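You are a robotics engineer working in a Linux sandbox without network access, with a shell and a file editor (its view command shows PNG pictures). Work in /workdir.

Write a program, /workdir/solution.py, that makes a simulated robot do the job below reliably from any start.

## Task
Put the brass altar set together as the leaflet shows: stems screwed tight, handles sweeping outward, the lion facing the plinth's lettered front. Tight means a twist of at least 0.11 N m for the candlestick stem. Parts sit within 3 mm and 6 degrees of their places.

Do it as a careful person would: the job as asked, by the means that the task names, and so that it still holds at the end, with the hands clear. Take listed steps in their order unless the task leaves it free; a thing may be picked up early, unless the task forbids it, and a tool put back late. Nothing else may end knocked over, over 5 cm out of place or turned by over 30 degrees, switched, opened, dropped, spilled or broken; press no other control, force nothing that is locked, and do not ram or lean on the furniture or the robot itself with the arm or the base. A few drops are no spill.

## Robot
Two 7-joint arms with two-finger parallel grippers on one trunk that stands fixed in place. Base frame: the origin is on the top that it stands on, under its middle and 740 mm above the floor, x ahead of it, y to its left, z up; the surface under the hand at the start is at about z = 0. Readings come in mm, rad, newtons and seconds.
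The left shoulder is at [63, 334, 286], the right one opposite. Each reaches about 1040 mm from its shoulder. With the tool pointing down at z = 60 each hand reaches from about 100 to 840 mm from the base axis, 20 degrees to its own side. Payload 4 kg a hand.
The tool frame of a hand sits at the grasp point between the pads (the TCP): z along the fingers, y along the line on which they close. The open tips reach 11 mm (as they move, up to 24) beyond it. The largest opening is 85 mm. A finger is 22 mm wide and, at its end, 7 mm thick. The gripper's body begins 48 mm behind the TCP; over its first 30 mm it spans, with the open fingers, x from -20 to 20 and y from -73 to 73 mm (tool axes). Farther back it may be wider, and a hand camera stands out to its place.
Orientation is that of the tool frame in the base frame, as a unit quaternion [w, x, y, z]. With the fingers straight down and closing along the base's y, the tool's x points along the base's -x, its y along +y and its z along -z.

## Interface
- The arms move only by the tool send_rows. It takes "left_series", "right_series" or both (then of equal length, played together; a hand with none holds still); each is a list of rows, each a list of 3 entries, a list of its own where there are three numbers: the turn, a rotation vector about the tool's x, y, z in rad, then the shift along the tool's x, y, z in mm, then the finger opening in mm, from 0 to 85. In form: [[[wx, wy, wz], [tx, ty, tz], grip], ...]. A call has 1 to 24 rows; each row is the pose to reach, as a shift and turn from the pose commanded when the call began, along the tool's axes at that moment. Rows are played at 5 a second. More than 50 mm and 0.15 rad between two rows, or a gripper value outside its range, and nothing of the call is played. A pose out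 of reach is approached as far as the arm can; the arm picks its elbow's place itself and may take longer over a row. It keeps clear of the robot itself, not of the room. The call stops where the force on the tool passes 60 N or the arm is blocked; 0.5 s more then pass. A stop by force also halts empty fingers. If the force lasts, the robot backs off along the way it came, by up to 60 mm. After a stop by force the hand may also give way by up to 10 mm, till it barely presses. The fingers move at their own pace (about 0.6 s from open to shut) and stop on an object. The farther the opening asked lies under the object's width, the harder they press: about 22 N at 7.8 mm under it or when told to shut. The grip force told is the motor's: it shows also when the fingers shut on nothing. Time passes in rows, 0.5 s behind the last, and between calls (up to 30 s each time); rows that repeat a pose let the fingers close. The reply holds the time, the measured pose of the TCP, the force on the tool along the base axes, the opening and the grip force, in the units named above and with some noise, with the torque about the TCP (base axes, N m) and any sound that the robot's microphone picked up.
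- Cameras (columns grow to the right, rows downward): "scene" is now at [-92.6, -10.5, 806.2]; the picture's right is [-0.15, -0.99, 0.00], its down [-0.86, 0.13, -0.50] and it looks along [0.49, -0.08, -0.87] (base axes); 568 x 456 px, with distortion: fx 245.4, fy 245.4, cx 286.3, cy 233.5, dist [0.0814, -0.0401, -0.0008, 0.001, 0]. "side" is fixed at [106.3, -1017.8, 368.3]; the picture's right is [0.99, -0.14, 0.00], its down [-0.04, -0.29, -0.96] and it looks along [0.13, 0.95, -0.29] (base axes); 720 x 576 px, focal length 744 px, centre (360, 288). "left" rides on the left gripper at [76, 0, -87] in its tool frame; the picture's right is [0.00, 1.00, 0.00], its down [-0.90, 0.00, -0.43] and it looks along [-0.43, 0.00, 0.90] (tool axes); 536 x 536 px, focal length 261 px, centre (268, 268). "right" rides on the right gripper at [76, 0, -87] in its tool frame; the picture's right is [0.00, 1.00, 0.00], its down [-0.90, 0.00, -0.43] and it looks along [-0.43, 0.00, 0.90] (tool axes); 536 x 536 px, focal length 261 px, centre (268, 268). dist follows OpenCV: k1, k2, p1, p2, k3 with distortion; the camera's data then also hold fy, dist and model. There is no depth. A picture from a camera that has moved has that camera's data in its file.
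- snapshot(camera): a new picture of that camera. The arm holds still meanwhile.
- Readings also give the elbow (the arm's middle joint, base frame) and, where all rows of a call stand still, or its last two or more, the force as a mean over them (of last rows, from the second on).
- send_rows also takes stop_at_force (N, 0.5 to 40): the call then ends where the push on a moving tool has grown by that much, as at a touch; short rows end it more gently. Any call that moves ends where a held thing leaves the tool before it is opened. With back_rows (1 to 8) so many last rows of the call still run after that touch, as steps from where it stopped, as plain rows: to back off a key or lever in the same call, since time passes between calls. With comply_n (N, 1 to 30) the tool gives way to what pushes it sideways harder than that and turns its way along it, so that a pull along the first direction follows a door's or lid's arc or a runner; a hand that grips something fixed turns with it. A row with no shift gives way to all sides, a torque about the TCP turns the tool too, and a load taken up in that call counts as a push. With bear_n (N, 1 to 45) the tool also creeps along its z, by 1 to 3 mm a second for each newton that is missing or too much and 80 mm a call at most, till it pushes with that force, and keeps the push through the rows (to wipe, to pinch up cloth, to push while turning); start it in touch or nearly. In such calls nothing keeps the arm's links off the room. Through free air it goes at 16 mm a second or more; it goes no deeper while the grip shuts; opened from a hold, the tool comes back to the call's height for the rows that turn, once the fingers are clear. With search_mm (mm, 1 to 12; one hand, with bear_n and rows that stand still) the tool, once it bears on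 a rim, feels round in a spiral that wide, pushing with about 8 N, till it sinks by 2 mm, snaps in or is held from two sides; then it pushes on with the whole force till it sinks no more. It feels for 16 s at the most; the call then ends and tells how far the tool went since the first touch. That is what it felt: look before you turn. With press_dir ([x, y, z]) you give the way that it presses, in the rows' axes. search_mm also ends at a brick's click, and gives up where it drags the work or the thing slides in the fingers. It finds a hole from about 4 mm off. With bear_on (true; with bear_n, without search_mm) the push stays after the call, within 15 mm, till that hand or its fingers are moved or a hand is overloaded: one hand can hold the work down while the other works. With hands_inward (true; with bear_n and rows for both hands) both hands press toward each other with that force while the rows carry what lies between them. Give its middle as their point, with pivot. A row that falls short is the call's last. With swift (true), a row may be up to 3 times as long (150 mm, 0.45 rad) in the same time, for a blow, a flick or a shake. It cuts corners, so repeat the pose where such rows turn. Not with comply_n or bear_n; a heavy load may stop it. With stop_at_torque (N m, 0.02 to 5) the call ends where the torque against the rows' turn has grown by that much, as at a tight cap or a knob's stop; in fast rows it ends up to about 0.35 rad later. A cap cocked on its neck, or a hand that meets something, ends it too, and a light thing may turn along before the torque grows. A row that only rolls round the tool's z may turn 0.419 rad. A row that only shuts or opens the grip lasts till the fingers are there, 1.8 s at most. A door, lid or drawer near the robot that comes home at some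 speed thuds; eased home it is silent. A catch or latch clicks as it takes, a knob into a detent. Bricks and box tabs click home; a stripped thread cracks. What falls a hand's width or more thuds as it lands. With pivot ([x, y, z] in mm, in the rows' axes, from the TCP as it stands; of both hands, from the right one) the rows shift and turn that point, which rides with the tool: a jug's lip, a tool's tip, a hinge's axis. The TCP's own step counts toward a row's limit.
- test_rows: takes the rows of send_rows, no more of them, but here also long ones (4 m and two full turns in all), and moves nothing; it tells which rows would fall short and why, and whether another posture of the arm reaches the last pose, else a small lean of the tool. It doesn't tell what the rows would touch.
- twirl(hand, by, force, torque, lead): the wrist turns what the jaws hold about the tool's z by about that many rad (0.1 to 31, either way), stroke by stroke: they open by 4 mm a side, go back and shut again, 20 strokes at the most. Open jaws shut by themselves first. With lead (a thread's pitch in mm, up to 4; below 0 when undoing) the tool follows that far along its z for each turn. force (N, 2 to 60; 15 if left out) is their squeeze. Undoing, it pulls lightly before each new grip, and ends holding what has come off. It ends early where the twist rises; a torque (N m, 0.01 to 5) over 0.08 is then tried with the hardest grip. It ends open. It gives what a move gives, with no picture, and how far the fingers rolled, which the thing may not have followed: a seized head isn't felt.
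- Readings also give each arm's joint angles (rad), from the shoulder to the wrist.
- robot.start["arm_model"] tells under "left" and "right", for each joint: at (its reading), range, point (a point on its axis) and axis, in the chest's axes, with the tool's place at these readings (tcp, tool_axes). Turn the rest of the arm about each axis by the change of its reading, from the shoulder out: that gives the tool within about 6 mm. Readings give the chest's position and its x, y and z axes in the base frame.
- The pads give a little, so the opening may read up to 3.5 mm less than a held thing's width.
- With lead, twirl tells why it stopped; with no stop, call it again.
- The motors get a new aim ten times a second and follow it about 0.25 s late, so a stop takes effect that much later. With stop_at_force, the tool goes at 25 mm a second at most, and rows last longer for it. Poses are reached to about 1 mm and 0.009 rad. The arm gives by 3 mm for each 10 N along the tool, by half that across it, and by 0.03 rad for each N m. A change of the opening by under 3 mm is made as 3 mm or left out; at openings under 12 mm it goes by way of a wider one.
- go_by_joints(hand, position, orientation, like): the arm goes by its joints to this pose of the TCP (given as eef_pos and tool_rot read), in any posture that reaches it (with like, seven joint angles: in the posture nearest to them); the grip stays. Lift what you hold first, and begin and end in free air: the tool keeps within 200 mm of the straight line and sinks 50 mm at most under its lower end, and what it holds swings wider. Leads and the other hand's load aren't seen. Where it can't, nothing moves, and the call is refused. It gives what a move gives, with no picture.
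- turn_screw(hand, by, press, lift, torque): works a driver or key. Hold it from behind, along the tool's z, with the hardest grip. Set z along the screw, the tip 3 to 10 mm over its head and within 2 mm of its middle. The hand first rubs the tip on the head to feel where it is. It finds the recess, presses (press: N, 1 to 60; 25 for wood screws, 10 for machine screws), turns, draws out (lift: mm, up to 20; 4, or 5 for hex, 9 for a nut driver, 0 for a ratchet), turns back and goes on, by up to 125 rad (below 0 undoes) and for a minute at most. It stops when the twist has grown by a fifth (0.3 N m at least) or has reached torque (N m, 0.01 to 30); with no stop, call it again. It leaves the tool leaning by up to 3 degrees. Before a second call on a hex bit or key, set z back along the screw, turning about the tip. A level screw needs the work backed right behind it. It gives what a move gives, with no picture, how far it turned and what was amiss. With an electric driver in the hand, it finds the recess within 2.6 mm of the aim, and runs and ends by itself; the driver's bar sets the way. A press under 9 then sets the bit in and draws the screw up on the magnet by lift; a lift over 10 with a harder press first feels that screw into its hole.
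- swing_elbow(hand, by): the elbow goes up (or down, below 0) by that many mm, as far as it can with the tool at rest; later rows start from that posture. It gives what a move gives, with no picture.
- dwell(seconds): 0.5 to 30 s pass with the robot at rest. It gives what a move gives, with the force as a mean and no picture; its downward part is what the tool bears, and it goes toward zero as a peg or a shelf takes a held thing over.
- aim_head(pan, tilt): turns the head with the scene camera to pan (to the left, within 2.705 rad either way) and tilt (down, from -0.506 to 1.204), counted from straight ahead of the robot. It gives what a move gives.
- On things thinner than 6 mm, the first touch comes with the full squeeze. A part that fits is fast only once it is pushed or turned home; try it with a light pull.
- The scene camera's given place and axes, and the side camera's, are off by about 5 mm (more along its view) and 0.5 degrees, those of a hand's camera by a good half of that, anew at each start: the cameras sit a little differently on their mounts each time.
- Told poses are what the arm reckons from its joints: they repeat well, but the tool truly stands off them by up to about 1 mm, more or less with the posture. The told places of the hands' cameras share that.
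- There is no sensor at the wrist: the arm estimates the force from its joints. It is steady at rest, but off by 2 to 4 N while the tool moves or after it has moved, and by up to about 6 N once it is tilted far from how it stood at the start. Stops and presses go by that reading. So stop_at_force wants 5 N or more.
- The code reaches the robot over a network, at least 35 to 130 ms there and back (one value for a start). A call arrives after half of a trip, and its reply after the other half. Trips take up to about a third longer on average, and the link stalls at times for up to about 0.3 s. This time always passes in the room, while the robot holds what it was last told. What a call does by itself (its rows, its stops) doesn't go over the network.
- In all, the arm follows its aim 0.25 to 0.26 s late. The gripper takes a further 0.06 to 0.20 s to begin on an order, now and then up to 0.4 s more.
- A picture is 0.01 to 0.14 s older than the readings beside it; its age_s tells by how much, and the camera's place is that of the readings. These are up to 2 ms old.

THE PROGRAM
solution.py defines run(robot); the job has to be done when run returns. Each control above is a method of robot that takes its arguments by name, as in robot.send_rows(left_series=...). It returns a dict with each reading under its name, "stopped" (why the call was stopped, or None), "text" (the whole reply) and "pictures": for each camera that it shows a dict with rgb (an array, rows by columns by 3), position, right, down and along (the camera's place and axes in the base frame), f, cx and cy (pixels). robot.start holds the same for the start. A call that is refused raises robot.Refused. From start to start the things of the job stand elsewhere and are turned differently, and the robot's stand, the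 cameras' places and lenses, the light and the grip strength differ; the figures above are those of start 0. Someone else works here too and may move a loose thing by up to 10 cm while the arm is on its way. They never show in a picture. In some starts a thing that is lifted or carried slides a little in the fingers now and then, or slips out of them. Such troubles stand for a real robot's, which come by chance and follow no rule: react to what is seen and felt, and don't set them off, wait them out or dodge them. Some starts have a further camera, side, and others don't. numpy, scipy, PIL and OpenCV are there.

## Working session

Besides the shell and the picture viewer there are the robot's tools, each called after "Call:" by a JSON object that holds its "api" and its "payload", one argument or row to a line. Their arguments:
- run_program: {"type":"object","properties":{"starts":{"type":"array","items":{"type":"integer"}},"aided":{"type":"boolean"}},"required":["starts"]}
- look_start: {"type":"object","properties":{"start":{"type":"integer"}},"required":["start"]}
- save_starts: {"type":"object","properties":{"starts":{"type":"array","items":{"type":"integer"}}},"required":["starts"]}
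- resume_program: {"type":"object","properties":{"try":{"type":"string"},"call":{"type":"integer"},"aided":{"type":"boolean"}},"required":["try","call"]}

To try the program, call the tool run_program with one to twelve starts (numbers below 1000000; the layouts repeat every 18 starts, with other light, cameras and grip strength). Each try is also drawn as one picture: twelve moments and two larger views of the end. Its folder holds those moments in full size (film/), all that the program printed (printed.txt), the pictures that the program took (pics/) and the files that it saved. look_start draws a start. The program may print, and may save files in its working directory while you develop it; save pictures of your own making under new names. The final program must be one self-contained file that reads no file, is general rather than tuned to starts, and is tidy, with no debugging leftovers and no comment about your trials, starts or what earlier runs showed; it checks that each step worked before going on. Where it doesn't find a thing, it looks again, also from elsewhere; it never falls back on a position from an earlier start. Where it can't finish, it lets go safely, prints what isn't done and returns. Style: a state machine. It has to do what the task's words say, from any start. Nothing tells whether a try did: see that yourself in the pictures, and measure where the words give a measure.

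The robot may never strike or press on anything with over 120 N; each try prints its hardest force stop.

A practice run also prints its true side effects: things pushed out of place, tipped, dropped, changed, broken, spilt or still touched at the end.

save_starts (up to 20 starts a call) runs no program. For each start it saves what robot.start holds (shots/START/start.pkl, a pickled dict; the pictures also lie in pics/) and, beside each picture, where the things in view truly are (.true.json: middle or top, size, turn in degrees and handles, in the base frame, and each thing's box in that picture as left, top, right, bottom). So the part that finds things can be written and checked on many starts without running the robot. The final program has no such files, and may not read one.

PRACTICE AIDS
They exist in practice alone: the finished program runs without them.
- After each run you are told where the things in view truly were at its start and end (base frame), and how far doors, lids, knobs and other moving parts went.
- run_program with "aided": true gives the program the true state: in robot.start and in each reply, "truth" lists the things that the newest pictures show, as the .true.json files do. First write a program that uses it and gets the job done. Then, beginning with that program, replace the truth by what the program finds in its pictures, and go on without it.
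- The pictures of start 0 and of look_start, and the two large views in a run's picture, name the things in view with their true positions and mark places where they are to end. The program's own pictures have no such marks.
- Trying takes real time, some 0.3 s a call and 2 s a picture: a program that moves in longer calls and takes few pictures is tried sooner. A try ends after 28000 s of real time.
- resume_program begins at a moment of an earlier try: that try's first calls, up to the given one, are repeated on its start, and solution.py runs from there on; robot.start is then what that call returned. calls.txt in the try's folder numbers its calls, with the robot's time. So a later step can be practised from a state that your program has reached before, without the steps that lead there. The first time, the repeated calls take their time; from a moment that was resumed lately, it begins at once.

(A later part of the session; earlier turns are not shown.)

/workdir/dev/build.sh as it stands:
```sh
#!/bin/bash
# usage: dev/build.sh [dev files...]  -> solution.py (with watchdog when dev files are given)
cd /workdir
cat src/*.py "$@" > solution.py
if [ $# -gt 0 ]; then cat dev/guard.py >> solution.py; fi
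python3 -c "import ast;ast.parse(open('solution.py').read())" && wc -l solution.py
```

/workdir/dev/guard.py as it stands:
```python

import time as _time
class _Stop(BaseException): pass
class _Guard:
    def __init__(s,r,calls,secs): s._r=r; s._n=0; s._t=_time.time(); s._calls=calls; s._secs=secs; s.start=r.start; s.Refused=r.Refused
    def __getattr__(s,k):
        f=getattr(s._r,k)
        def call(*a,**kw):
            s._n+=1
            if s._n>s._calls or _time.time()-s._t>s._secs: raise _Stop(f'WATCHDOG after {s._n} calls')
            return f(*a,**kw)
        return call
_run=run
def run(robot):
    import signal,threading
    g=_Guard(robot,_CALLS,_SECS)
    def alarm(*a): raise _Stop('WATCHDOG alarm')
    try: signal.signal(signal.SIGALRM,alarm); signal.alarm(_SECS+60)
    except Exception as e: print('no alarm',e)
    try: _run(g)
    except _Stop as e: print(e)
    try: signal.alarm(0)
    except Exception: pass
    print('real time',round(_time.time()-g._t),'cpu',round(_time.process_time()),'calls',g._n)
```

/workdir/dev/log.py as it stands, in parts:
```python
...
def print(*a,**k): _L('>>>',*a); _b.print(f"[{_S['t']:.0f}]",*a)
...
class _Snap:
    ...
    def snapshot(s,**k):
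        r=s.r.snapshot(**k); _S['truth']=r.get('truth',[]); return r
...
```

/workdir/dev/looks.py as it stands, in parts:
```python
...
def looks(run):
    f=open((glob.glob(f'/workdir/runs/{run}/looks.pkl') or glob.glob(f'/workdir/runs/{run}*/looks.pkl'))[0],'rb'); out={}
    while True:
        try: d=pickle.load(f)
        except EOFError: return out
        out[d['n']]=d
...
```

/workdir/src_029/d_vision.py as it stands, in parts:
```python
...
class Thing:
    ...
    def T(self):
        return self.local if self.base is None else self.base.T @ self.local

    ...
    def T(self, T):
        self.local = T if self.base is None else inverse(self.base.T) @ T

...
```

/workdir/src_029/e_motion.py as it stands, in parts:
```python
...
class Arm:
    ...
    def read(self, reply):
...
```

```bash
cd /workdir; cat src/b_mesh.py src/c_models.py
```

```text
# ---------------------------------------------------------------- meshes

class Solid:
    """A closed surface through a series of rings; capped at both ends unless the series is a loop."""

    def __init__(self, rings, loop=False):
        self.rings = np.asarray(rings, float)
        count, n = self.rings.shape[:2]
        index = np.arange(count * n).reshape(count, n)
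        below, above = (index, np.roll(index, -1, 0)) if loop else (index[:-1], index[1:])
        faces = [np.stack([below, np.roll(below, -1, 1), np.roll(above, -1, 1)], -1),
                 np.stack([below, np.roll(above, -1, 1), above], -1)]
        if not loop:
            faces += [np.stack([np.roll(index[0], -1), index[0], np.full(n, count * n)], -1),
                      np.stack([index[-1], np.roll(index[-1], -1), np.full(n, count * n + 1)], -1)]
        self.points = np.vstack([self.rings.reshape(-1, 3), self.rings[[0, -1]].mean(1)])
        self.faces = np.vstack([f.reshape(-1, 3) for f in faces])
        if np.linalg.det(self.points[self.faces]).sum() < 0:
            self.faces = self.faces[:, ::-1]


def lathe(profile, at=np.eye(4), sides=40, loop=False):
    """A turned solid from its (radius, height) profile."""
    a = np.arange(sides) * 2 * np.pi / sides
    return Solid([place(at, np.c_[r * np.cos(a), r * np.sin(a), np.full(sides, z)]) for r, z in profile], loop)


def block(sections, at=np.eye(4)):
    """A solid of rectangular sections, each (half length, half width, height)."""
    return Solid([place(at, [(-x, -y, z), (x, -y, z), (x, y, z), (-x, y, z)]) for x, y, z in sections])


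def egg(centre, radii, pitch=0.0, sides=14):
    a = np.linspace(0.2, np.pi - 0.2, sides // 2 + 1)
    return lathe(np.c_[np.sin(a), -np.cos(a)], pose(centre, (pitch, 0, 0)) @ np.diag([*radii, 1]), sides)


class Shape:
    """Solids joined into one rigid thing, with points along all edges and over the surface."""

    def __init__(self, *solids, spacing=1.5):
        self.solids = solids
        starts = np.cumsum([0] + [len(s.points) for s in solids])
        self.points = np.vstack([s.points for s in solids])
        self.faces = np.vstack([s.faces + start for s, start in zip(solids, starts)])
        self.corners = self.points[self.faces]
        areas = np.cross(self.corners[:, 1] - self.corners[:, 0], self.corners[:, 2] - self.corners[:, 0])
        self.normals = unit(areas)
        self.low, self.high = self.points.min(0), self.points.max(0)
        self.middle = (self.low + self.high) / 2
        self.radius = norm(self.points - self.middle).max()
        self.slabs = [s.rings[i:i + 2].reshape(-1, 3) for s in solids for i in range(len(s.rings) - 1)]

        ends = np.sort(np.stack([self.faces, np.roll(self.faces, -1, 1)], -1).reshape(-1, 2), 1)
        order = np.lexsort(ends.T)
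        ends, sides = ends[order[::2]], (order // 3).reshape(-1, 2)
        bend = (self.normals[sides[:, 0]] * self.normals[sides[:, 1]]).sum(1)
        ends, sides, bend = ends[bend < 0.99999], sides[bend < 0.99999], bend[bend < 0.99999]
        span = self.points[ends[:, 1]] - self.points[ends[:, 0]]
        counts = np.ceil(norm(span) / spacing).astype(int)
        edge = np.repeat(np.arange(len(ends)), counts)
        along = np.concatenate([(np.arange(c) + 0.5) / c for c in counts])
        self.edge_points = self.points[ends[edge, 0]] + span[edge] * along[:, None]
        self.edge_ways, self.edge_sides, self.edge_sharp = unit(span)[edge], sides[edge], bend[edge] < 0.7

        random = np.random.default_rng(0)
        weights = norm(areas)
        picks = random.choice(len(weights), int(weights.sum() / spacing ** 2 / 4) + 1, p=weights / weights.sum())
        skin = np.einsum("ij,ijk->ik", random.dirichlet((1, 1, 1), len(picks)), self.corners[picks])
        cloud = np.vstack([self.points, self.edge_points, skin])
        self.cloud = cloud[np.unique(np.round(cloud / (2.5 * spacing)), axis=0, return_index=True)[1]]


# ---------------------------------------------------------------- the hand

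TOOL_DOWN = spin(y=np.pi)
CAMERA = pose((76.3, 0, -86.8), np.array([[0, 1, 0], [-0.90283, 0, -0.43], [-0.43, 0, 0.90283]]).T)


def tip_reach(opening):
    """How far the finger tips stand beyond the TCP."""
    return np.sqrt(57.15 ** 2 - (opening / 2 - 6.2) ** 2) - 33.15


def hand_boxes(opening):
    """Boxes (pose, half sizes) in the tool frame that cover the hand; the first two are the pads."""
    def box(x0, x1, y0, y1, z0, z1):
        return shift((x0 + x1) / 2, (y0 + y1) / 2, (z0 + z1) / 2), np.abs([x1 - x0, y1 - y0, z1 - z0]) / 2

    def link(y0, z0, y1, z1, width, thickness):
        return (pose((0, (y0 + y1) / 2, (z0 + z1) / 2), (np.arctan2(y0 - y1, z1 - z0), 0, 0)),
                np.array([width, thickness, np.hypot(y1 - y0, z1 - z0) + thickness]) / 2)

    half, tip = opening / 2, tip_reach(opening)
    fingers = [(box(-11, 11, s * half, s * (half + 7), tip - 37.5, tip),
                box(-7.5, 7.5, s * (half + 7), s * (half + 13), tip - 38, tip - 6),
                link(s * (half + 7), tip - 42, s * (half + 26), tip - 51, 29, 13),
                link(s * (half + 26), tip - 51, s * (61 + opening / 14), -65 - opening / 4, 29, 13),
                link(s * (half + 7), tip - 43, s * 12.7, -78, 37, 13)) for s in (-1, 1)]
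    return [*itertools.chain(*zip(*fingers)),
            box(-16, 16, -43, 43, -100, -48), box(-38, 38, -38, 38, -190, -98), box(-46, 46, -46, 46, -355, -190),
            box(-58, -33, -16, 16, -123, -82), box(60, 98, -15, 15, -117, -82), box(30, 62, -6, 6, -128, -102),
            box(35, 82, -47, 47, -178, -128)]


def hand_screens(tool, opening, margin=1.2):
    """The fingers and the palm as things that hide what lies behind them; a little larger, but not between the pads."""
    solids = [block([(x + margin, y + margin, -z - margin), (x + margin, y + margin, z + margin)], T)
              for T, (x, y, z) in hand_boxes(opening + 2.5 * margin)[:11]]
    return [Thing("hand", tool, shape=Shape(*solids, spacing=50))]


# ---------------------------------------------------------------- the parts (front is -y, z is up when assembled)

PLINTH_TOP, FOOT_X, FOOT_TOP, LEG_CIRCLE, STAND_TOP = 22.0, 110.0, 52.0, 30.0, 20.0
PIN_LENGTH, LUG_X, LUG_TOP, URN_TOP, PLUG_LENGTH, STEM_SHOULDER, PAN_FLOOR = 8.0, 49.0, 78.0, 102.0, 6.0, 77.0, 3.0
TENON_LENGTH, STUD_LENGTH, PEG_LENGTH = 11.0, 9.0, 13.0
LEGS = [spin(z=a) @ shift(LEG_CIRCLE) for a in np.radians([-90, 30, 150])]


def foot_solid(at):
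    return lathe([(32, 22), (32, 26.7), (25, 38), (12, 48), (12, FOOT_TOP), (2.9, FOOT_TOP), (2.9, 59.5), (1.8, 61)], at)


def plinth_solids():
    rings = [lathe([(7.6, 21), (7.6, 22.5), (3.7, 22.5), (3.7, 22.05)], leg, 20) for leg in LEGS]
    return [block([(150, 55, 0), (150, 55, PLINTH_TOP)]), foot_solid(shift(-FOOT_X)), foot_solid(shift(FOOT_X)), *rings]


def urn_solids():
    body = lathe([(14, 32), (30.3, 37.6), (38.2, 47.9), (41.7, 55.5), (41.7, 68), (37.6, 73), (24, 82), (24, 98.1),
                  (26, 99), (26, URN_TOP), (19.9, URN_TOP), (19.9, 66), (14, 56), (6, 51)])
    leg = [(2.2, 0), (3.2, 1.2), (3.2, PIN_LENGTH), (7, PIN_LENGTH), (7, 12.7), (4.7, 17), (6.3, 29.8), (9.4, 40), (6.4, 46)]
    lug = [(9.8, 8.3, 62.3), (9.8, 8.3, LUG_TOP), (4.5, 4.5, LUG_TOP), (4.5, 4.5, 66)]
    return [body, *(lathe(leg, at, 16) for at in LEGS), block(lug, shift(-LUG_X)), block(lug, shift(LUG_X))]


def handle_solids(at=np.eye(4)):
    """The handle sweeps toward +x; its origin is where the tenon leaves it."""
    sections = [(8.7, 0, -7.6, 0), (3.9, 20.3, -9.8, 22.4), (6.4, 33.9, -6.4, 41.1), (12.5, 42.8, 0.8, 53.9),
                (23.5, 46.8, 14.9, 60.7)]
    blade = Solid([place(at, [(a, -5.8, b), (c, -5.8, d), (c, 5.8, d), (a, 5.8, b)]) for a, b, c, d in sections])
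    return [blade, block([(2.9, 2.9, -TENON_LENGTH), (4, 4, -9), (4, 4, 1)], at)]


def lid_solids():
    dome = lathe([(18.5, 0), (19.5, PLUG_LENGTH), (26.5, PLUG_LENGTH), (26.5, 9.2), (23.5, 14.8), (18.3, 19.4), (8.1, 23.5)])
    lion = [egg((0, 3.4, 30.4), (8.7, 10.1, 8.4)), egg((0, -1.2, 40.6), (6.7, 6.3, 9.9)),
            egg((0, -1.7, 52.1), (9.3, 6.8, 8.4)), egg((0, -6, 52.5), (7.8, 7.1, 6.6)),
            egg((0, -12.5, 50.1), (4.1, 3.1, 3.8)), egg((0, 13.5, 40.2), (3.7, 3.8, 8.7), -0.29)]
    for side in (-1, 1):
        lion += [egg((6 * side, -4.5, 60.2), (2.1, 1.2, 3.2), sides=8),
                 lathe([(2.6, 0), (2.6, 19.3)], pose((4.9 * side, -9.4, 22.4), (-0.177, 0, 0)), 8)]
    vents = [egg((19.85 * np.cos(a), 19.85 * np.sin(a), 17.2), (2.3, 2.3, 1.2), sides=8) for a in np.arange(8) * np.pi / 4]
    return [dome, *lion, *vents]


def leaflet_solids():
    """A board that leans back on two fins."""
    fins = [Solid([[(x + dx, *corner) for corner in ((-92, 0), (52, 0), (22, 210))] for dx in (-1, 1)]) for x in (-120, 120)]
    return [Solid([LEAFLET_BOARD, LEAFLET_BOARD + (0, 3, 0)]), *fins]


LEAFLET_BOARD = np.array([(-210, -96, 0), (210, -96, 0), (210, 50, 265), (-210, 50, 265)], float)
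RING_MARKS = np.vstack([place(leg, [(5.6 * np.cos(a), 5.6 * np.sin(a), PLINTH_TOP) for a in range(6)]) for leg in LEGS])
RACK_SLOTS = [shift(-40, 0, STAND_TOP), shift(25, 0, STAND_TOP)]
SLOT_MARKS = np.array([slot[:3, 3] for slot in RACK_SLOTS])
TURNS = [spin(z=angle) for angle in np.arange(24) * np.pi / 12]
QUARTERS = TURNS[::6]
STAND = block([(60, 22.5, 0), (60, 22.5, STAND_TOP)])
SHAPES = {
    "plinth": Shape(*plinth_solids()),
    "feet": Shape(*plinth_solids()[1:], spacing=4),
    "leaflet": Shape(*leaflet_solids(), spacing=4),
    "urn": Shape(*urn_solids()),
    "handle": Shape(*handle_solids(), spacing=1),
    "stand": Shape(STAND),
    "rack": Shape(STAND, *handle_solids(RACK_SLOTS[0]), *handle_solids(RACK_SLOTS[1])),
    "lid": Shape(*lid_solids()),
    "stem": Shape(lathe([(3.1, 10), (3.1, 0), (14, 0), (14, 11.1), (8, 15.2), (7.2, 21.3), (13.5, 30.4), (13.5, 44.3),
                         (7, 54.5), (6, 66.4), (10.9, 72.6), (10.9, STEM_SHOULDER), (3.9, STEM_SHOULDER), (3.9, 87.5),
                         (2.4, 90)]), spacing=1),
    "pan": Shape(lathe([(4.35, 0), (10, 0), (27, 4.4), (27, 12.6), (24.5, 12.6), (24.5, 4.8), (4.35, PAN_FLOOR)],
                       loop=True)),
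    "socket": Shape(lathe([(4.3, 10), (4.3, 0), (10.3, 0), (10.3, 3.3), (9.5, 6.7), (11.3, 13.3), (11.3, 27.2), (13.4, 30.6),
                           (13.4, 31), (11.8, 31), (9.4, 15)]), spacing=1),
}
ROUND = ("stem", "pan", "socket")
```

```bash
cd /workdir; ls runs/029_start54; grep -n "blocked" runs/029_start54/log.txt runs/029_start54/calls.txt runs/029_start54/printed.txt | cut -c1-400; cat dev/log.py; cat dev/track.py
```

```text
calls.txt
film
film.png
log.txt
looks.pkl
pics
printed.txt
solution.py
runs/029_start54/log.txt:119:   stop: stopped in row 20 (right hand): the arm was blocked (upper arm on something outside); the commanded pose is now the measured one False F [-3.9  2.9 -1.8] z 87.9
runs/029_start54/log.txt:120:>>> carry: the right hand was stopped: stopped in row 20 (right hand): the arm was blocked (upper arm on something outside); the commanded pose is now the measured one
runs/029_start54/log.txt:125:   stop: stopped in row 3 (right hand): the arm was blocked (upper arm on something outside); the commanded pose is now the measured one False F [-3.   1.9 -0.8] z 108.6
runs/029_start54/log.txt:126:>>> carry: the right hand was stopped: stopped in row 3 (right hand): the arm was blocked (upper arm on something outside); the commanded pose is now the measured one
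runs/029_start54/log.txt:129:   stop: stopped in row 18 (right hand): the arm was blocked (upper arm on something outside); the commanded pose is now the measured one False F [-3.6  2.9 -0.9] z 75.0
runs/029_start54/printed.txt:1:[558] carry: the right hand was stopped: stopped in row 20 (right hand): the arm was blocked (upper arm on something outside); the commanded pose is now the measured one
runs/029_start54/printed.txt:3:[562] carry: the right hand was stopped: stopped in row 3 (right hand): the arm was blocked (upper arm on something outside); the commanded pose is now the measured one

_CALLS,_SECS=1600,5000
import pickle as _pk, sys as _sys, builtins as _b, time as _tm
np.set_printoptions(suppress=True,precision=2,linewidth=200)
_NAMES={'altar plinth':'plinth','brass urn':'urn','lion lid':'lid','drip pan':'pan','candle socket':'socket','candlestick stem':'stem','handle stand':'stand','urn handle':'handle'}
_S=dict(n=0,asm=None,truth=[],t=0)
def _L(*a): _b.print(*a,file=open('log.txt','a'))
def print(*a,**k): _L('>>>',*a); _b.print(f"[{_S['t']:.0f}]",*a)
def _caller():
    f=_sys._getframe(2)
    while f and f.f_code.co_name not in _STATES: f=f.f_back
    return f.f_code.co_name if f else '?'
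_STATES='survey calibrate examine identify choose approach shove grasp carry align insert screw set_down release check recover put_back let_go inspect finish'.split()
def _wrap(cls,name,after=None,before=None):
    f=getattr(cls,name)
    @functools.wraps(f)
    def w(*a,**k):
        b=before(*a,**k) if before else None
        r=f(*a,**k)
        if after: after(r,b,*a,**k)
        return r
    setattr(cls,name,w)
def _wrapf(name,after=None,before=None):
    f=globals()[name]
    def w(*a,**k):
        b=before(*a,**k) if before else None
        r=f(*a,**k)
        if after: after(r,b,*a,**k)
        return r
    globals()[name]=w
def _d(A,B):
    d=inverse(A)@B; R=A[:3,:3]
    return f'{R@d[:3,3]} {np.degrees(R@turn_of(d)).round(1)}'
def _true(th):
    c=[t for t in _S['truth'] if _NAMES.get(t['name'])==th.kind]
    if not c: return ''
    t=min(c,key=lambda t:norm(th.middle-t['centre']))
    return f" | true{(np.array(t['centre'])-th.middle).round(1)} yaw {t['yaw']} ({np.degrees(yaw_of(th.T)):.0f}) tilt {t['tilt']} ({np.degrees(lean_of(th.T)):.0f})"
def _st(name):
    def before(self,*a):
        _S['asm']=self; j=self.job
        _L(f"== {name} t={_S['t']:.0f} call={self.robot._n} cpu={_tm.process_time():.0f}"+(f" {j.part.kind} {j.arm.name} lean {np.pi-lean_of(j.pick):.2f} cost {j.grasp.cost:.1f} pt {j.grasp.point[2]:.0f} at {j.part.middle.round()} tilt {np.degrees(lean_of(j.part.T)):.0f} -> {'SHOVE %s'%j.stroke if not j.seats else j.seats[0].under.kind if j.seats[0].under else 'table'}" if name=='approach' else ''))
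    _wrap(Assembly,name,before=before)
for _n in _STATES: _st(_n)
def _read(r,b,self,reply):
    _S['t']=reply['time']; _S['reply']=reply
    if reply.get('stopped') or self.short: _L('   stop:',reply['stopped'],self.short,'F',self.force,'z %.1f'%self.T[2,3])
    for k in reply:
        if 'sound' in k or 'heard' in k: _L('   ',k,reply[k])
_wrap(Arm,'read',after=_read)
_V0=View.__init__
def _vinit(self,picture,*a,**k): _V0(self,picture,*a,**k); self.picture=picture
View.__init__=_vinit
class _Snap:
    def __init__(s,r): s.r=r
    def __getattr__(s,k): return getattr(s.r,k)
    def snapshot(s,**k):
        r=s.r.snapshot(**k); _S['truth']=r.get('truth',[]); return r
_A0=Arm.__init__
def _ainit(self,robot,name): _A0(self,_Snap(robot),name)
Arm.__init__=_ainit
def _look(view,b,arm):
    a=_S['asm']; j=a.job; _S['n']+=1; view.number=_S['n']
    th=a.things
    ok,png=cv2.imencode('.png',np.ascontiguousarray(view.picture['rgb'][...,:3]))
    _pk.dump(dict(n=_S['n'],state=_caller(),arm=arm.name,pic={k:v for k,v in view.picture.items() if k!='rgb'},png=png,mount=arm.mount.copy(),tool=arm.T,width=arm.width,truth=_S['truth'],
        things=[(t.kind,t.T,th.index(t.base) if t.base in th else None) for t in th],part=j and (j.part.kind,j.part.T,th.index(j.part) if j.part in th else None),load=j.part.local if j and j.held else None),open('looks.pkl','ab'))
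_wrap(Arm,'look',after=_look)
def _loc(r,b,self,thing,views,*a): _L(f'   #{views[-1].number} locate {thing.kind} {r:.2f} moved {_d(b,thing.T)}{_true(thing)}')
_wrap(Assembly,'locate',after=_loc,before=lambda self,thing,*a:thing.T)
def _ml(r,b,part,contact,view,others):
    _L(f'   #{view.number} load {r:.2f} w {part.base.width} moved {_d(b,part.T)}{_true(part)}')
    if distance(b,part.T)>1.5: _b.print(f"[{_S['t']:.0f}] ({part.kind} slid {distance(b,part.T):.0f})")
_wrapf('detect_load',after=_ml,before=lambda part,*a:part.T)
def _cal(r,b,self): _L('   mounts',[(a.mount[:3,3].round(1),np.degrees(turn_of(a.mount)).round(2)) for a in self.arms],'leaflets',[l.T[:2,3] for l in self.leaflets],_true(self.plinth.part))
_wrap(Assembly,'calibrate',after=_cal)
_wrap(Assembly,'identify',after=lambda r,b,self:_L('   views',[v.number for v in self.views],'found',[(t.kind,t.middle.round().tolist(),round(np.degrees(lean_of(t.T)))) for t in self.loose]))
def _ins(r,b,self):
    j=self.job; _L('   off home',_d(j.over(-j.seat.depth),j.arm.T),'F',j.arm.force,'->',r.__name__)
_wrap(Assembly,'insert',after=_ins)
def _play(r,b,self,poses,*a,**k):
    if 'search_mm' in k: _L('   SEARCH',_S['reply']['text'][:400]); _b.print(f"[{_S['t']:.0f}] (search {_S['asm'].job.part.kind})")
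_wrap(Arm,'play',after=_play)
_wrap(Arm,'twirl',after=lambda r,b,self,*a:_L('   twirl',r,'w',self.width,'z',self.T[2,3]))
_wrap(Seat,'holds',after=lambda r,b,self,part:_L('   holds',self.kind,r,_d(self.T,part.T),_true(part)))
def _seated(r,b,seat,views,others):
    h=Thing(seat.kind,seat.T)
    _L(f'   #{views[-1].number} seated {seat.kind}',r is not None,'home share %.2f'%fit(h,views,IN_PLACE,FINE,others),'contrast %.2f'%contrast(h,views,others))
_wrapf('detect_seated',after=_seated)

def _rec(self):
    j=self.job
    if j and j.held: _b.print(f"[{_S['t']:.0f}] ({j.part.kind} at {j.part.middle.round()} bottom {j.part.bottom:.0f}, grasped at t={_S.get('tg',0):.0f})")
_wrap(Assembly,'recover',before=_rec)
_wrap(Arm,'set_fingers',after=lambda r,b,self,o:_S.update(tg=_S['t']) if o==0 and self.width>3 else None)
from dev.looks import *
# usage: run kind ; prints whenever a thing of that kind is truly somewhere new
L=looks(sys.argv[1]); seen=[]
for n in sorted(L):
    for t in L[n]['truth']:
        if NAMES.get(t['name']) in sys.argv[2:] and not any(k==t['name'] and norm(np.array(c)-t['centre'])<3 for k,c in seen):
            seen.append((t['name'],t['centre']))
            if not (L[n]['load'] is not None and L[n]['part'][0]==NAMES[t['name']] and norm(place(L[n]['part'][1],SHAPES[L[n]['part'][0]].middle)-t['centre'])<30): print(n,L[n]['state'],L[n]['arm'],L[n]['part'] and L[n]['part'][0],'|',t['name'],t['centre'],t['yaw'],t['tilt'])
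```

```bash
cd /workdir; sed -n 108,150p runs/029_start54/log.txt | cut -c1-230; head -5 runs/029_start54/calls.txt | cut -c1-300; cat dev/looks.py; cat dev/probe.py | head -40
```

```text
   #54 locate plinth 0.66 moved [-0.16 -0.38 -0.38] [0.  0.  0.1] | true[-0.3 -0.7  0.2] yaw -99.0 (-99) tilt 0 (0)
   #54 seated stem True home share 0.79 contrast 0.89
   holds stem True [-0.01 -0.18  0.04] [-0.  0.  0.]  | true[ 0.1 -0.9 -0.3] yaw -56.0 (-99) tilt 0 (0)
== choose t=498 call=202 cpu=51
== approach t=498 call=202 cpu=77 stem right lean 0.55 cost 0.0 pt 37 at [333. 225.  15.] tilt 91 -> table
   #55 locate stem 0.82 moved [ 0.06  0.31 -0.17] [ 0.1 -0.  -0. ] | true[-0.5 -1.1  0.3] yaw -103.0 (72) tilt 91 (90)
   #56 locate stem 0.81 moved [-0.17 -0.44  0.47] [ 0.1 -0.   0. ] | true[-0.3 -0.6 -0.2] yaw -103.0 (72) tilt 91 (91)
   #57 locate stem 0.79 moved [-0.06 -0.68  0.43] [-0.1  0.  -0. ] | true[-0.2  0.  -0.7] yaw -103.0 (68) tilt 91 (90)
== grasp t=543 call=214 cpu=78
   #58 load 0.84 w 26.8 moved [-0.13  0.01  0.12] [ 0.1 -0.   0.1] | true[ 0.6  0.  -0.9] yaw -94.0 (55) tilt 91 (90)
== carry t=547 call=217 cpu=78
   stop: stopped in row 20 (right hand): the arm was blocked (upper arm on something outside); the commanded pose is now the measured one False F [-3.9  2.9 -1.8] z 87.9
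>>> carry: the right hand was stopped: stopped in row 20 (right hand): the arm was blocked (upper arm on something outside); the commanded pose is now the measured one
== recover t=558 call=220 cpu=78
== put_back t=559 call=221 cpu=78
   #59 load 0.80 w 26.8 moved [ 0.05 -0.01 -0.05] [-0. -0.  0.] | true[-0.8  0.8 -0.9] yaw -69.0 (111) tilt 11 (10)
== carry t=561 call=223 cpu=78
   stop: stopped in row 3 (right hand): the arm was blocked (upper arm on something outside); the commanded pose is now the measured one False F [-3.   1.9 -0.8] z 108.6
>>> carry: the right hand was stopped: stopped in row 3 (right hand): the arm was blocked (upper arm on something outside); the commanded pose is now the measured one
== recover t=562 call=225 cpu=78
== let_go t=564 call=226 cpu=78
   stop: stopped in row 18 (right hand): the arm was blocked (upper arm on something outside); the commanded pose is now the measured one False F [-3.6  2.9 -0.9] z 75.0
== release t=569 call=227 cpu=78
== examine t=573 call=229 cpu=78
== identify t=590 call=240 cpu=79
   views [60, 61, 62] found [('pan', [113.0, 22.0, 7.0], 0), ('socket', [213.0, 2.0, 16.0], 0), ('socket', [218.0, 107.0, 16.0], 0), ('pan', [282.0, 387.0, 6.0], 0), ('stem', [393.0, 208.0, 45.0], 0)]
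== choose t=590 call=240 cpu=80
== approach t=590 call=240 cpu=83 stem left lean 0.00 cost 0.0 pt 75 at [393. 208.  45.] tilt 0 -> plinth
   #63 locate stem 0.85 moved [-0.01  0.01 -0.03] [ 0.  0. -0.] | true[-0.2 -0.2  0. ] yaw -62.0 (-0) tilt 0 (0)
   #64 locate stem 0.84 moved [-0.26 -0.06  0.02] [ 0.  0. -0.] | true[ 0.1 -0.1  0. ] yaw -62.0 (-0) tilt 0 (0)
   #65 locate stem 0.85 moved [-0.06 -0.01 -0.13] [ 0.  0. -0.] | true[ 0.1 -0.1  0.2] yaw -62.0 (-0) tilt 0 (0)
== grasp t=620 call=253 cpu=83
   #66 load 0.83 w 21.3 moved [-0.16  0.1  -0.04] [ 0.1  0.2 -0. ] | true[-0.2 -0.3  0.5] yaw -62.0 (-0) tilt 0 (0)
== carry t=624 call=256 cpu=83
== align t=628 call=258 cpu=84
   #67 load 0.81 w 21.3 moved [ 0.08 -0.    0.04] [ 0.  -0.1 -0. ] | true[0.4 0.  0.2] yaw -56.0 (6) tilt 0 (0)
   #67 locate plinth 0.62 moved [ 0.09 -0.69  0.18] [ 0.  0. -0.] | true[-0.4  0.   0.1] yaw -99.0 (-99) tilt 0 (0)
   #68 load 0.83 w 21.3 moved [-0.06 -0.02 -0.02] [-0.   0.1 -0. ] | true[ 0.2 -0.2 -0.1] yaw -56.0 (6) tilt 0 (0)
   #68 locate plinth 0.63 moved [-0.03 -0.    0.1 ] [ 0.  0. -0.] | true[-0.3  0.  -0. ] yaw -99.0 (-99) tilt 0 (0)
== insert t=630 call=262 cpu=85
   stop: stopped in row 9 (left hand): the force on the tool changed by as much as was asked; the commanded pose now lies on the row's line, as far along as the tool got False F [ 0.  -0.3  1. ] z 143.9
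   off home [-0.11  0.15  3.39] [ 0.1  0.1 -0.1] F [ 0.  -0.3  1. ] -> screw
== screw t=635 call=264 cpu=85
1 1.2 s send_rows
2 2.2 s send_rows
3 10.3 s go_by_joints
4 15.2 s go_by_joints
5 15.3 s snapshot
from dev.world import *
def looks(run):
    f=open((glob.glob(f'/workdir/runs/{run}/looks.pkl') or glob.glob(f'/workdir/runs/{run}*/looks.pkl'))[0],'rb'); out={}
    while True:
        try: d=pickle.load(f)
        except EOFError: return out
        out[d['n']]=d
def mk(d,mount=None):
    pic=dict(d['pic'],rgb=cv2.imdecode(d['png'],1))
    v=View(pic,d['mount'].copy() if mount is None else mount,hand_screens(d['tool'],d['width']))
    th=[Thing(k,T) for k,T,b in d['things']]
    for t,(k,T,b) in zip(th,d['things']): t.put(T,None if b is None else th[b])
    part=None
    if d['part']:
        k,T,i=d['part']; part=th[i] if i is not None else Thing(k,T if d['load'] is None else d['tool']@d['load'])
    return v,th,part
if __name__=='__main__':
    # usage: run n1 n2 ... [-p pad] ; shows the part of the job with neighbours, as predicted before the fit
    a=sys.argv[1:]; pad=40; box=400; raw='-r' in a
    if raw: a.remove('-r')
    if '-p' in a: i=a.index('-p'); pad=int(a[i+1]); del a[i:i+2]
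    if '-b' in a: i=a.index('-b'); box=int(a[i+1]); del a[i:i+2]
    L=looks(a[0]); ims=[]
    for n in map(int,a[1:]):
        v,th,part=mk(L[n])
        if part is None: lo,hi=np.array([0,0]),v.size
        else:
            pts=v.project(place(part.T,part.shape.points))[0]; lo=np.clip(pts.min(0)-pad,0,v.size-8).astype(int); hi=np.clip(pts.max(0)+pad,lo+8,v.size).astype(int)
        s=box/max(hi-lo); im=cv2.resize(np.clip(v.colour[lo[1]:hi[1],lo[0]:hi[0],::-1]*215,0,255).astype('u1'),None,fx=s,fy=s,interpolation=cv2.INTER_CUBIC)
        al=[t for t in th if t.kind!='leaflet']+([part] if part and part not in th else [])
        for t in ([] if raw else al):
            idx=v.edges(t,[o for o in al if o is not t],gap=3)
            if len(idx)==0: continue
            P,m,_,w,_=v.match(t,idx,1.5)
            for u,mm,ww in zip(v.project(P)[0],m,w): cv2.circle(im,tuple(((u-lo+0.5)*s-0.5).round().astype(int)),1,(0,255,0) if abs(mm)<0.8 and ww>0.3 else (255,0,255),-1)
        cv2.putText(im,f"{n} {L[n]['state']}",(3,14),0,0.5,(255,0,0),1); ims.append(im)
    tile(ims,'v/a.png',1640)
_CALLS,_SECS=100,600
def run(robot):
    np.set_printoptions(suppress=True,precision=2,linewidth=200)
    print([k for k in robot.start])
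    r=robot.dwell(seconds=0.5); robot.start.update({k:v for k,v in r.items()})
    arm=Arm(robot,'left'); print(arm.T[:3,3],arm.joints*arm.signs,arm.angles(arm.T),arm.elbow,r['right_eef_pos'],r['right_elbow'])
    cl=column(0,0,60,0,800)
    for g in viewpoints(arm,np.array([360,61,45.]),150,cl)+[pose((393,4,180),arm.posture(np.array([393,4,180.]),np.array([-0.22,0.38,-0.9]))[2])@spin(z=0.2)]:
        p=next(routes(arm,arm.T,g,Gripper(40),cl,(20,)))
        t=robot.test_rows(**arm.rows(p[:24],40))
        print(g[:3,3],g[:3,2],arm.angles(g)[0],len(p),t['text'][:500])
```

```bash
cd /workdir; cat > /tmp/t.py <<'EOF'
from dev.looks import *
L=looks('029_start54')
for n in (55,57,58,59,60):
    d=L[n]; T=d['tool']; print(n,d['state'],d['arm'],T[:3,3].round(),T[:3,2].round(2), 'wrist',(T[:3,3]-310*T[:3,2]).round())
print([(t['name'],t['centre'],t['size']) for t in L[59]['truth']])
EOF
python3 - <<EOF
exec(open('/tmp/t.py').read())
EOF
ls runs/029_start54/film runs/029_start54/pics | head -40; cat dev/world.py
```

```text
55 approach right [324. 180. 105.] [ 0.11  0.51 -0.85] wrist [289.  23. 370.]
57 approach right [334. 226.  27.] [ 0.12  0.5  -0.86] wrist [297.  72. 294.]
58 grasp right [334. 226.  52.] [ 0.12  0.5  -0.86] wrist [297.  72. 319.]
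59 put_back right [371. 205. 108.] [-0.25  0.72 -0.64] wrist [449. -19. 308.]
60 examine right [310. 215. 209.] [ 0.44 -0.   -0.9 ] wrist [174. 215. 488.]
runs/029_start54/film:
00_0s.png
01_29s.png
02_73s.png
03_107s.png
04_160s.png
05_232s.png
06_287s.png
07_490s.png
08_620s.png
09_830s.png
10_1142s.png
11_1252s.png

runs/029_start54/pics:
000_left.json
000_left.png
000_right.json
000_right.png
000_scene.json
000_scene.png
000_side.json
000_side.png
006_left.json
006_left.png
009_left.json
009_left.png
012_left.json
012_left.png
016_right.json
016_right.png
019_right.json
019_right.png
021_right.json
021_right.png
025_scene.json
025_scene.png
030_left.json
030_left.png
034_left.json
import sys,time,glob,pickle,json,re
sys.path.insert(0,'/workdir')
from dev.env import *
g=load(); globals().update({k:v for k,v in g.items() if not k.startswith('__')})
np.set_printoptions(suppress=True,precision=2,linewidth=200)
NAMES={'altar plinth':'plinth','brass urn':'urn','lion lid':'lid','drip pan':'pan','candle socket':'socket','candlestick stem':'stem','handle stand':'stand','urn handle':'handle','gift box leaflet':'leaflet','altar set leaflet':'leaflet','xylophone leaflet':'leaflet'}
def true_things(s):
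    d=pickle.load(open(sorted(glob.glob(f'/workdir/runs/009_start{s}/survey.pkl')+glob.glob(f'/workdir/runs/01[0-2]_start{s}/survey.pkl'))[-1],'rb')) if s!=14 else dict(truth=sum((json.load(open(f))['things'] for f in glob.glob('/workdir/shots/14/pics/*.true.json')),[]))
    out=[]
    for t in d['truth']:
        k=NAMES.get(t['name'])
        if not k: continue
        yaw=np.radians(t['yaw'])
        if t['tilt']>45: T=pose([*t['centre'][:2],0],(0,0,yaw))@FALLEN['stem'][0]
        else:
            m=SHAPES[k].middle*[1,1,0]*(k!='leaflet')
            T=pose([*t['centre'][:2],20 if k=='handle' else 0],(0,0,yaw))@pose(-m)
        th=Thing(k,T)
        if not any(o.kind==k and distance(o.T,T)<20 for o in out): out.append(th)
    return outTraceback (most recent call last):
  File "<stdin>", line 1, in <module>
  File "<string>", line 5, in <module>
KeyError: 'size'
```

View /workdir/runs/029_start54/film.png

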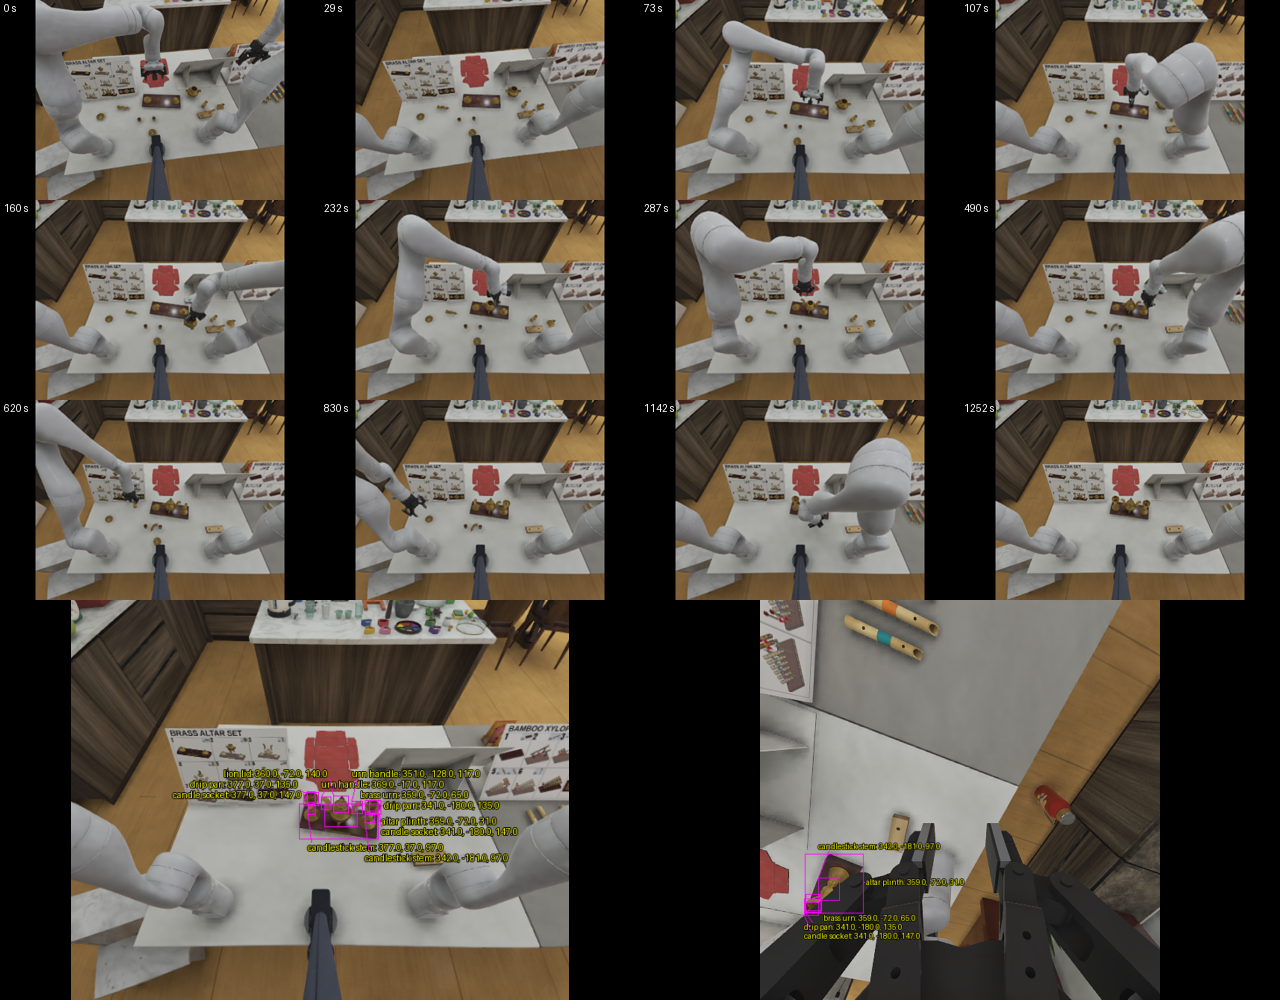

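```bash
cd /workdir; sed -n 203,228p runs/029_start54/calls.txt | cut -c1-150; grep -n mounts runs/029_start54/log.txt | cut -c1-300
cat > dev/probe6.py <<'EOF'
_CALLS,_SECS=20,300
def run(robot):
    np.set_printoptions(suppress=True,precision=2,linewidth=200)
    r=robot.dwell(seconds=0.5)
    print({k:v for k,v in r.items() if k.startswith('right')})
    robot.snapshot(camera='scene')
    try: robot.snapshot(camera='side')
    except Exception as e: print(e)
EOF
bash dev/build.sh dev/probe6.py
```

```text
203 525.1 s test_rows
204 526.9 s send_rows
205 530.2 s go_by_joints
206 531.7 s send_rows
207 531.8 s test_rows
208 536.6 s send_rows
209 536.7 s snapshot
210 539.8 s send_rows
211 539.9 s snapshot
212 541.9 s send_rows
213 542.0 s snapshot
214 542.9 s send_rows
215 544.9 s send_rows
216 546.6 s send_rows
217 546.7 s snapshot
218 547.4 s test_rows
219 552.3 s send_rows
220 557.8 s send_rows
221 559.4 s send_rows
222 561.0 s send_rows
223 561.1 s snapshot
224 561.4 s test_rows
225 562.5 s send_rows
226 564.1 s send_rows
227 569.1 s send_rows
228 570.9 s send_rows
3:   mounts [(array([-1.8, -2.5, -3.6]), array([-0.01, -0.05,  0.16])), (array([-1.1, -1.7, -0.3]), array([-0.21,  0.3 , -0.11]))] leaflets [array([555., 345.]), array([ 550., -430.]), array([ 675., -860.])]  | true[-0.3 -0.  -0.2] yaw -99.0 (-99) tilt 0 (0)
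2057 solution.py
```

Call:
{"api": "resume_program", "payload": {
  "try": "029_start54",
  "call": 220,
  "aided": true
}}

```text
start 54: the program ran to its end; ended at 559 s after 3 calls; force stops 0; side effects: br stem0 is still touched; picture: runs/030_start54/film.png
truly, at the start (base frame, mm): altar plinth middle [359.0, -72.0, 31.0], turned -99.0 degrees; brass urn middle [384.0, -323.0, 51.0], turned 83.0 degrees; urn handle middle [201.0, -356.0, 45.0], turned -85.0 degrees; urn handle middle [207.0, -421.0, 45.0], turned -85.0 degrees; lion lid middle [251.0, -515.0, 32.0], turned -164.0 degrees; drip pan middle [114.0, 21.0, 7.0], turned -19.0 degrees; candle socket middle [213.0, 2.0, 16.0], turned -122.0 degrees; drip pan middle [281.0, 387.0, 7.0], turned -90.0 degrees; candle socket middle [218.0, 107.0, 16.0], turned -123.0 degrees; candlestick stem middle [333.0, 225.0, 14.0], turned -103.0 degrees; candlestick stem middle [275.0, -390.0, 45.0], turned -127.0 degrees; gift box leaflet middle [551.0, -430.0, 133.0], turned 90.0 degrees; red gift box lid flap middle [530.0, -50.0, 2.0], turned to -0.0 degrees (shut 90.0, open 0.0); xylophone leaflet middle [559.0, -870.0, 133.0], turned -90.0 degrees; teal banded bamboo tube middle [335.0, -829.0, 9.0], turned -90.0 degrees; red gift box lid middle [597.0, -50.0, 2.0], turned to -0.0 degrees (shut 90.0, open 0.0)
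truly, at the end (base frame, mm): altar plinth middle [359.0, -72.0, 31.0], turned -99.0 degrees; brass urn middle [360.0, -72.0, 65.0], turned -99.0 degrees; urn handle middle [216.0, 46.0, 6.0], turned -115.0 degrees; urn handle middle [351.0, -128.0, 117.0], turned -99.0 degrees; lion lid middle [360.0, -72.0, 140.0], turned -97.0 degrees; drip pan middle [114.0, 21.0, 7.0], turned -19.0 degrees; candle socket middle [213.0, 2.0, 16.0], turned -122.0 degrees; drip pan middle [281.0, 387.0, 7.0], turned -90.0 degrees; candle socket middle [218.0, 107.0, 16.0], turned -123.0 degrees; candlestick stem middle [367.0, 216.0, 87.0], turned -69.0 degrees; candlestick stem middle [342.0, -181.0, 97.0], turned -56.0 degrees; altar set leaflet middle [533.0, 333.0, 133.0], turned -88.0 degrees; red gift box right lid wing middle [595.0, 44.0, 2.0], turned to 0.0 degrees (shut 90.0, open 0.0); red gift box lid flap middle [530.0, -50.0, 2.0], turned to -0.0 degrees (shut 90.0, open 0.0); red gift box right back ear middle [670.0, 57.0, 2.0], turned to 0.0 degrees (shut 90.0, open 0.0); red gift box lid middle [597.0, -50.0, 2.0], turned to -0.0 degrees (shut 90.0, open 0.0)
truly, parts that move: red gift box lid flap turns from 90 (shut) to 0 (open) degrees: -0 at the start, -0 to -0 on the way, -0 at the end; red gift box lid turns from 90 (shut) to 0 (open) degrees: -0 at the start, -0 to -0 on the way, -0 at the end; red gift box right lid wing turns from 90 (shut) to 0 (open) degrees: 0 at the start, 0 to 0 on the way, 0 at the end; red gift box left lid wing turns from 90 (shut) to 0 (open) degrees: 0 at the start, 0 to 0 on the way, 0 at the end; red gift box back wall turns from 90 (shut) to 0 (open) degrees: -0 at the start, -0 to -0 on the way, -0 at the end; red gift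 box left back ear turns from 90 (shut) to 0 (open) degrees: 0 at the start, 0 to 0 on the way, 0 at the end; red gift box right back ear turns from 90 (shut) to 0 (open) degrees: 0 at the start, 0 to 0 on the way, 0 at the end
{'right_eef_pos': [371.5, 203.9, 88.4], 'right_tool_rot': [-0.338, 0.503, 0.754, 0.255], 'right_force': [-4.0, 2.9, -2.0], 'right_mean force': [-3.85, 2.87, -1.83], 'right_torque': [-0.22, -0.43, -0.7], 'right_gripper_width': 26.8, 'right_grip_force': 20.4, 'right_joint angles': [0.028, 1.475, -1.412, 1.648, 1.134, 0.578, 0.518], 'right_elbow': [478.0, -328.9, 333.0]}
real time 2 cpu 1 calls 3
```

```bash
cd /workdir
for s in 54 58 65; do echo "--- $s"; python3 -m dev.track 029_start$s handle | cut -c1-140; done
```

```text
--- 54
1 survey left None | urn handle [201.0, -356.0, 45.0] -85.0 0
1 survey left None | urn handle [207.0, -421.0, 45.0] -85.0 0
29 check left handle | urn handle [350.0, -126.0, 117.0] -99.0 0
37 check left handle | urn handle [368.0, -16.0, 117.0] 80.0 0
53 check right stem | urn handle [216.0, 46.0, 6.0] -115.0 90
121 check right handle | urn handle [208.0, -350.0, 45.0] 0.0 0
--- 58
1 survey left None | urn handle [260.0, -339.0, 45.0] -110.0 0
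1 survey left None | urn handle [238.0, -400.0, 45.0] -110.0 0
29 check left handle | urn handle [355.0, -3.0, 117.0] 85.0 0
39 insert left handle | urn handle [476.0, 12.0, 16.0] -98.0 99
160 insert left handle | urn handle [409.0, -96.0, 35.0] 113.0 100
161 insert left handle | urn handle [466.0, -136.0, 6.0] -12.0 90
184 check left handle | urn handle [233.0, -388.0, 45.0] 161.0 0
194 check right handle | urn handle [344.0, -112.0, 117.0] -94.0 0
--- 65
1 survey left None | urn handle [189.0, -1.0, 45.0] -127.0 0
1 survey left None | urn handle [151.0, -53.0, 45.0] -127.0 0
29 check left handle | urn handle [348.0, 142.0, 119.0] -85.0 17
38 set_down left handle | urn handle [194.0, 444.0, 73.0] 57.0 66
39 examine left None | urn handle [198.0, 443.0, 10.0] 63.0 72
49 examine left None | urn handle [264.0, -34.0, 10.0] 137.0 72
58 check right handle | urn handle [339.0, 262.0, 117.0] 95.0 0
64 examine left None | urn handle [313.0, 424.0, 16.0] -19.0 99
77 check left handle | urn handle [348.0, 150.0, 117.0] -86.0 0
85 check left lid | urn handle [237.0, 144.0, 6.0] -23.0 90
196 check left handle | urn handle [161.0, -51.0, 45.0] -39.0 0
```

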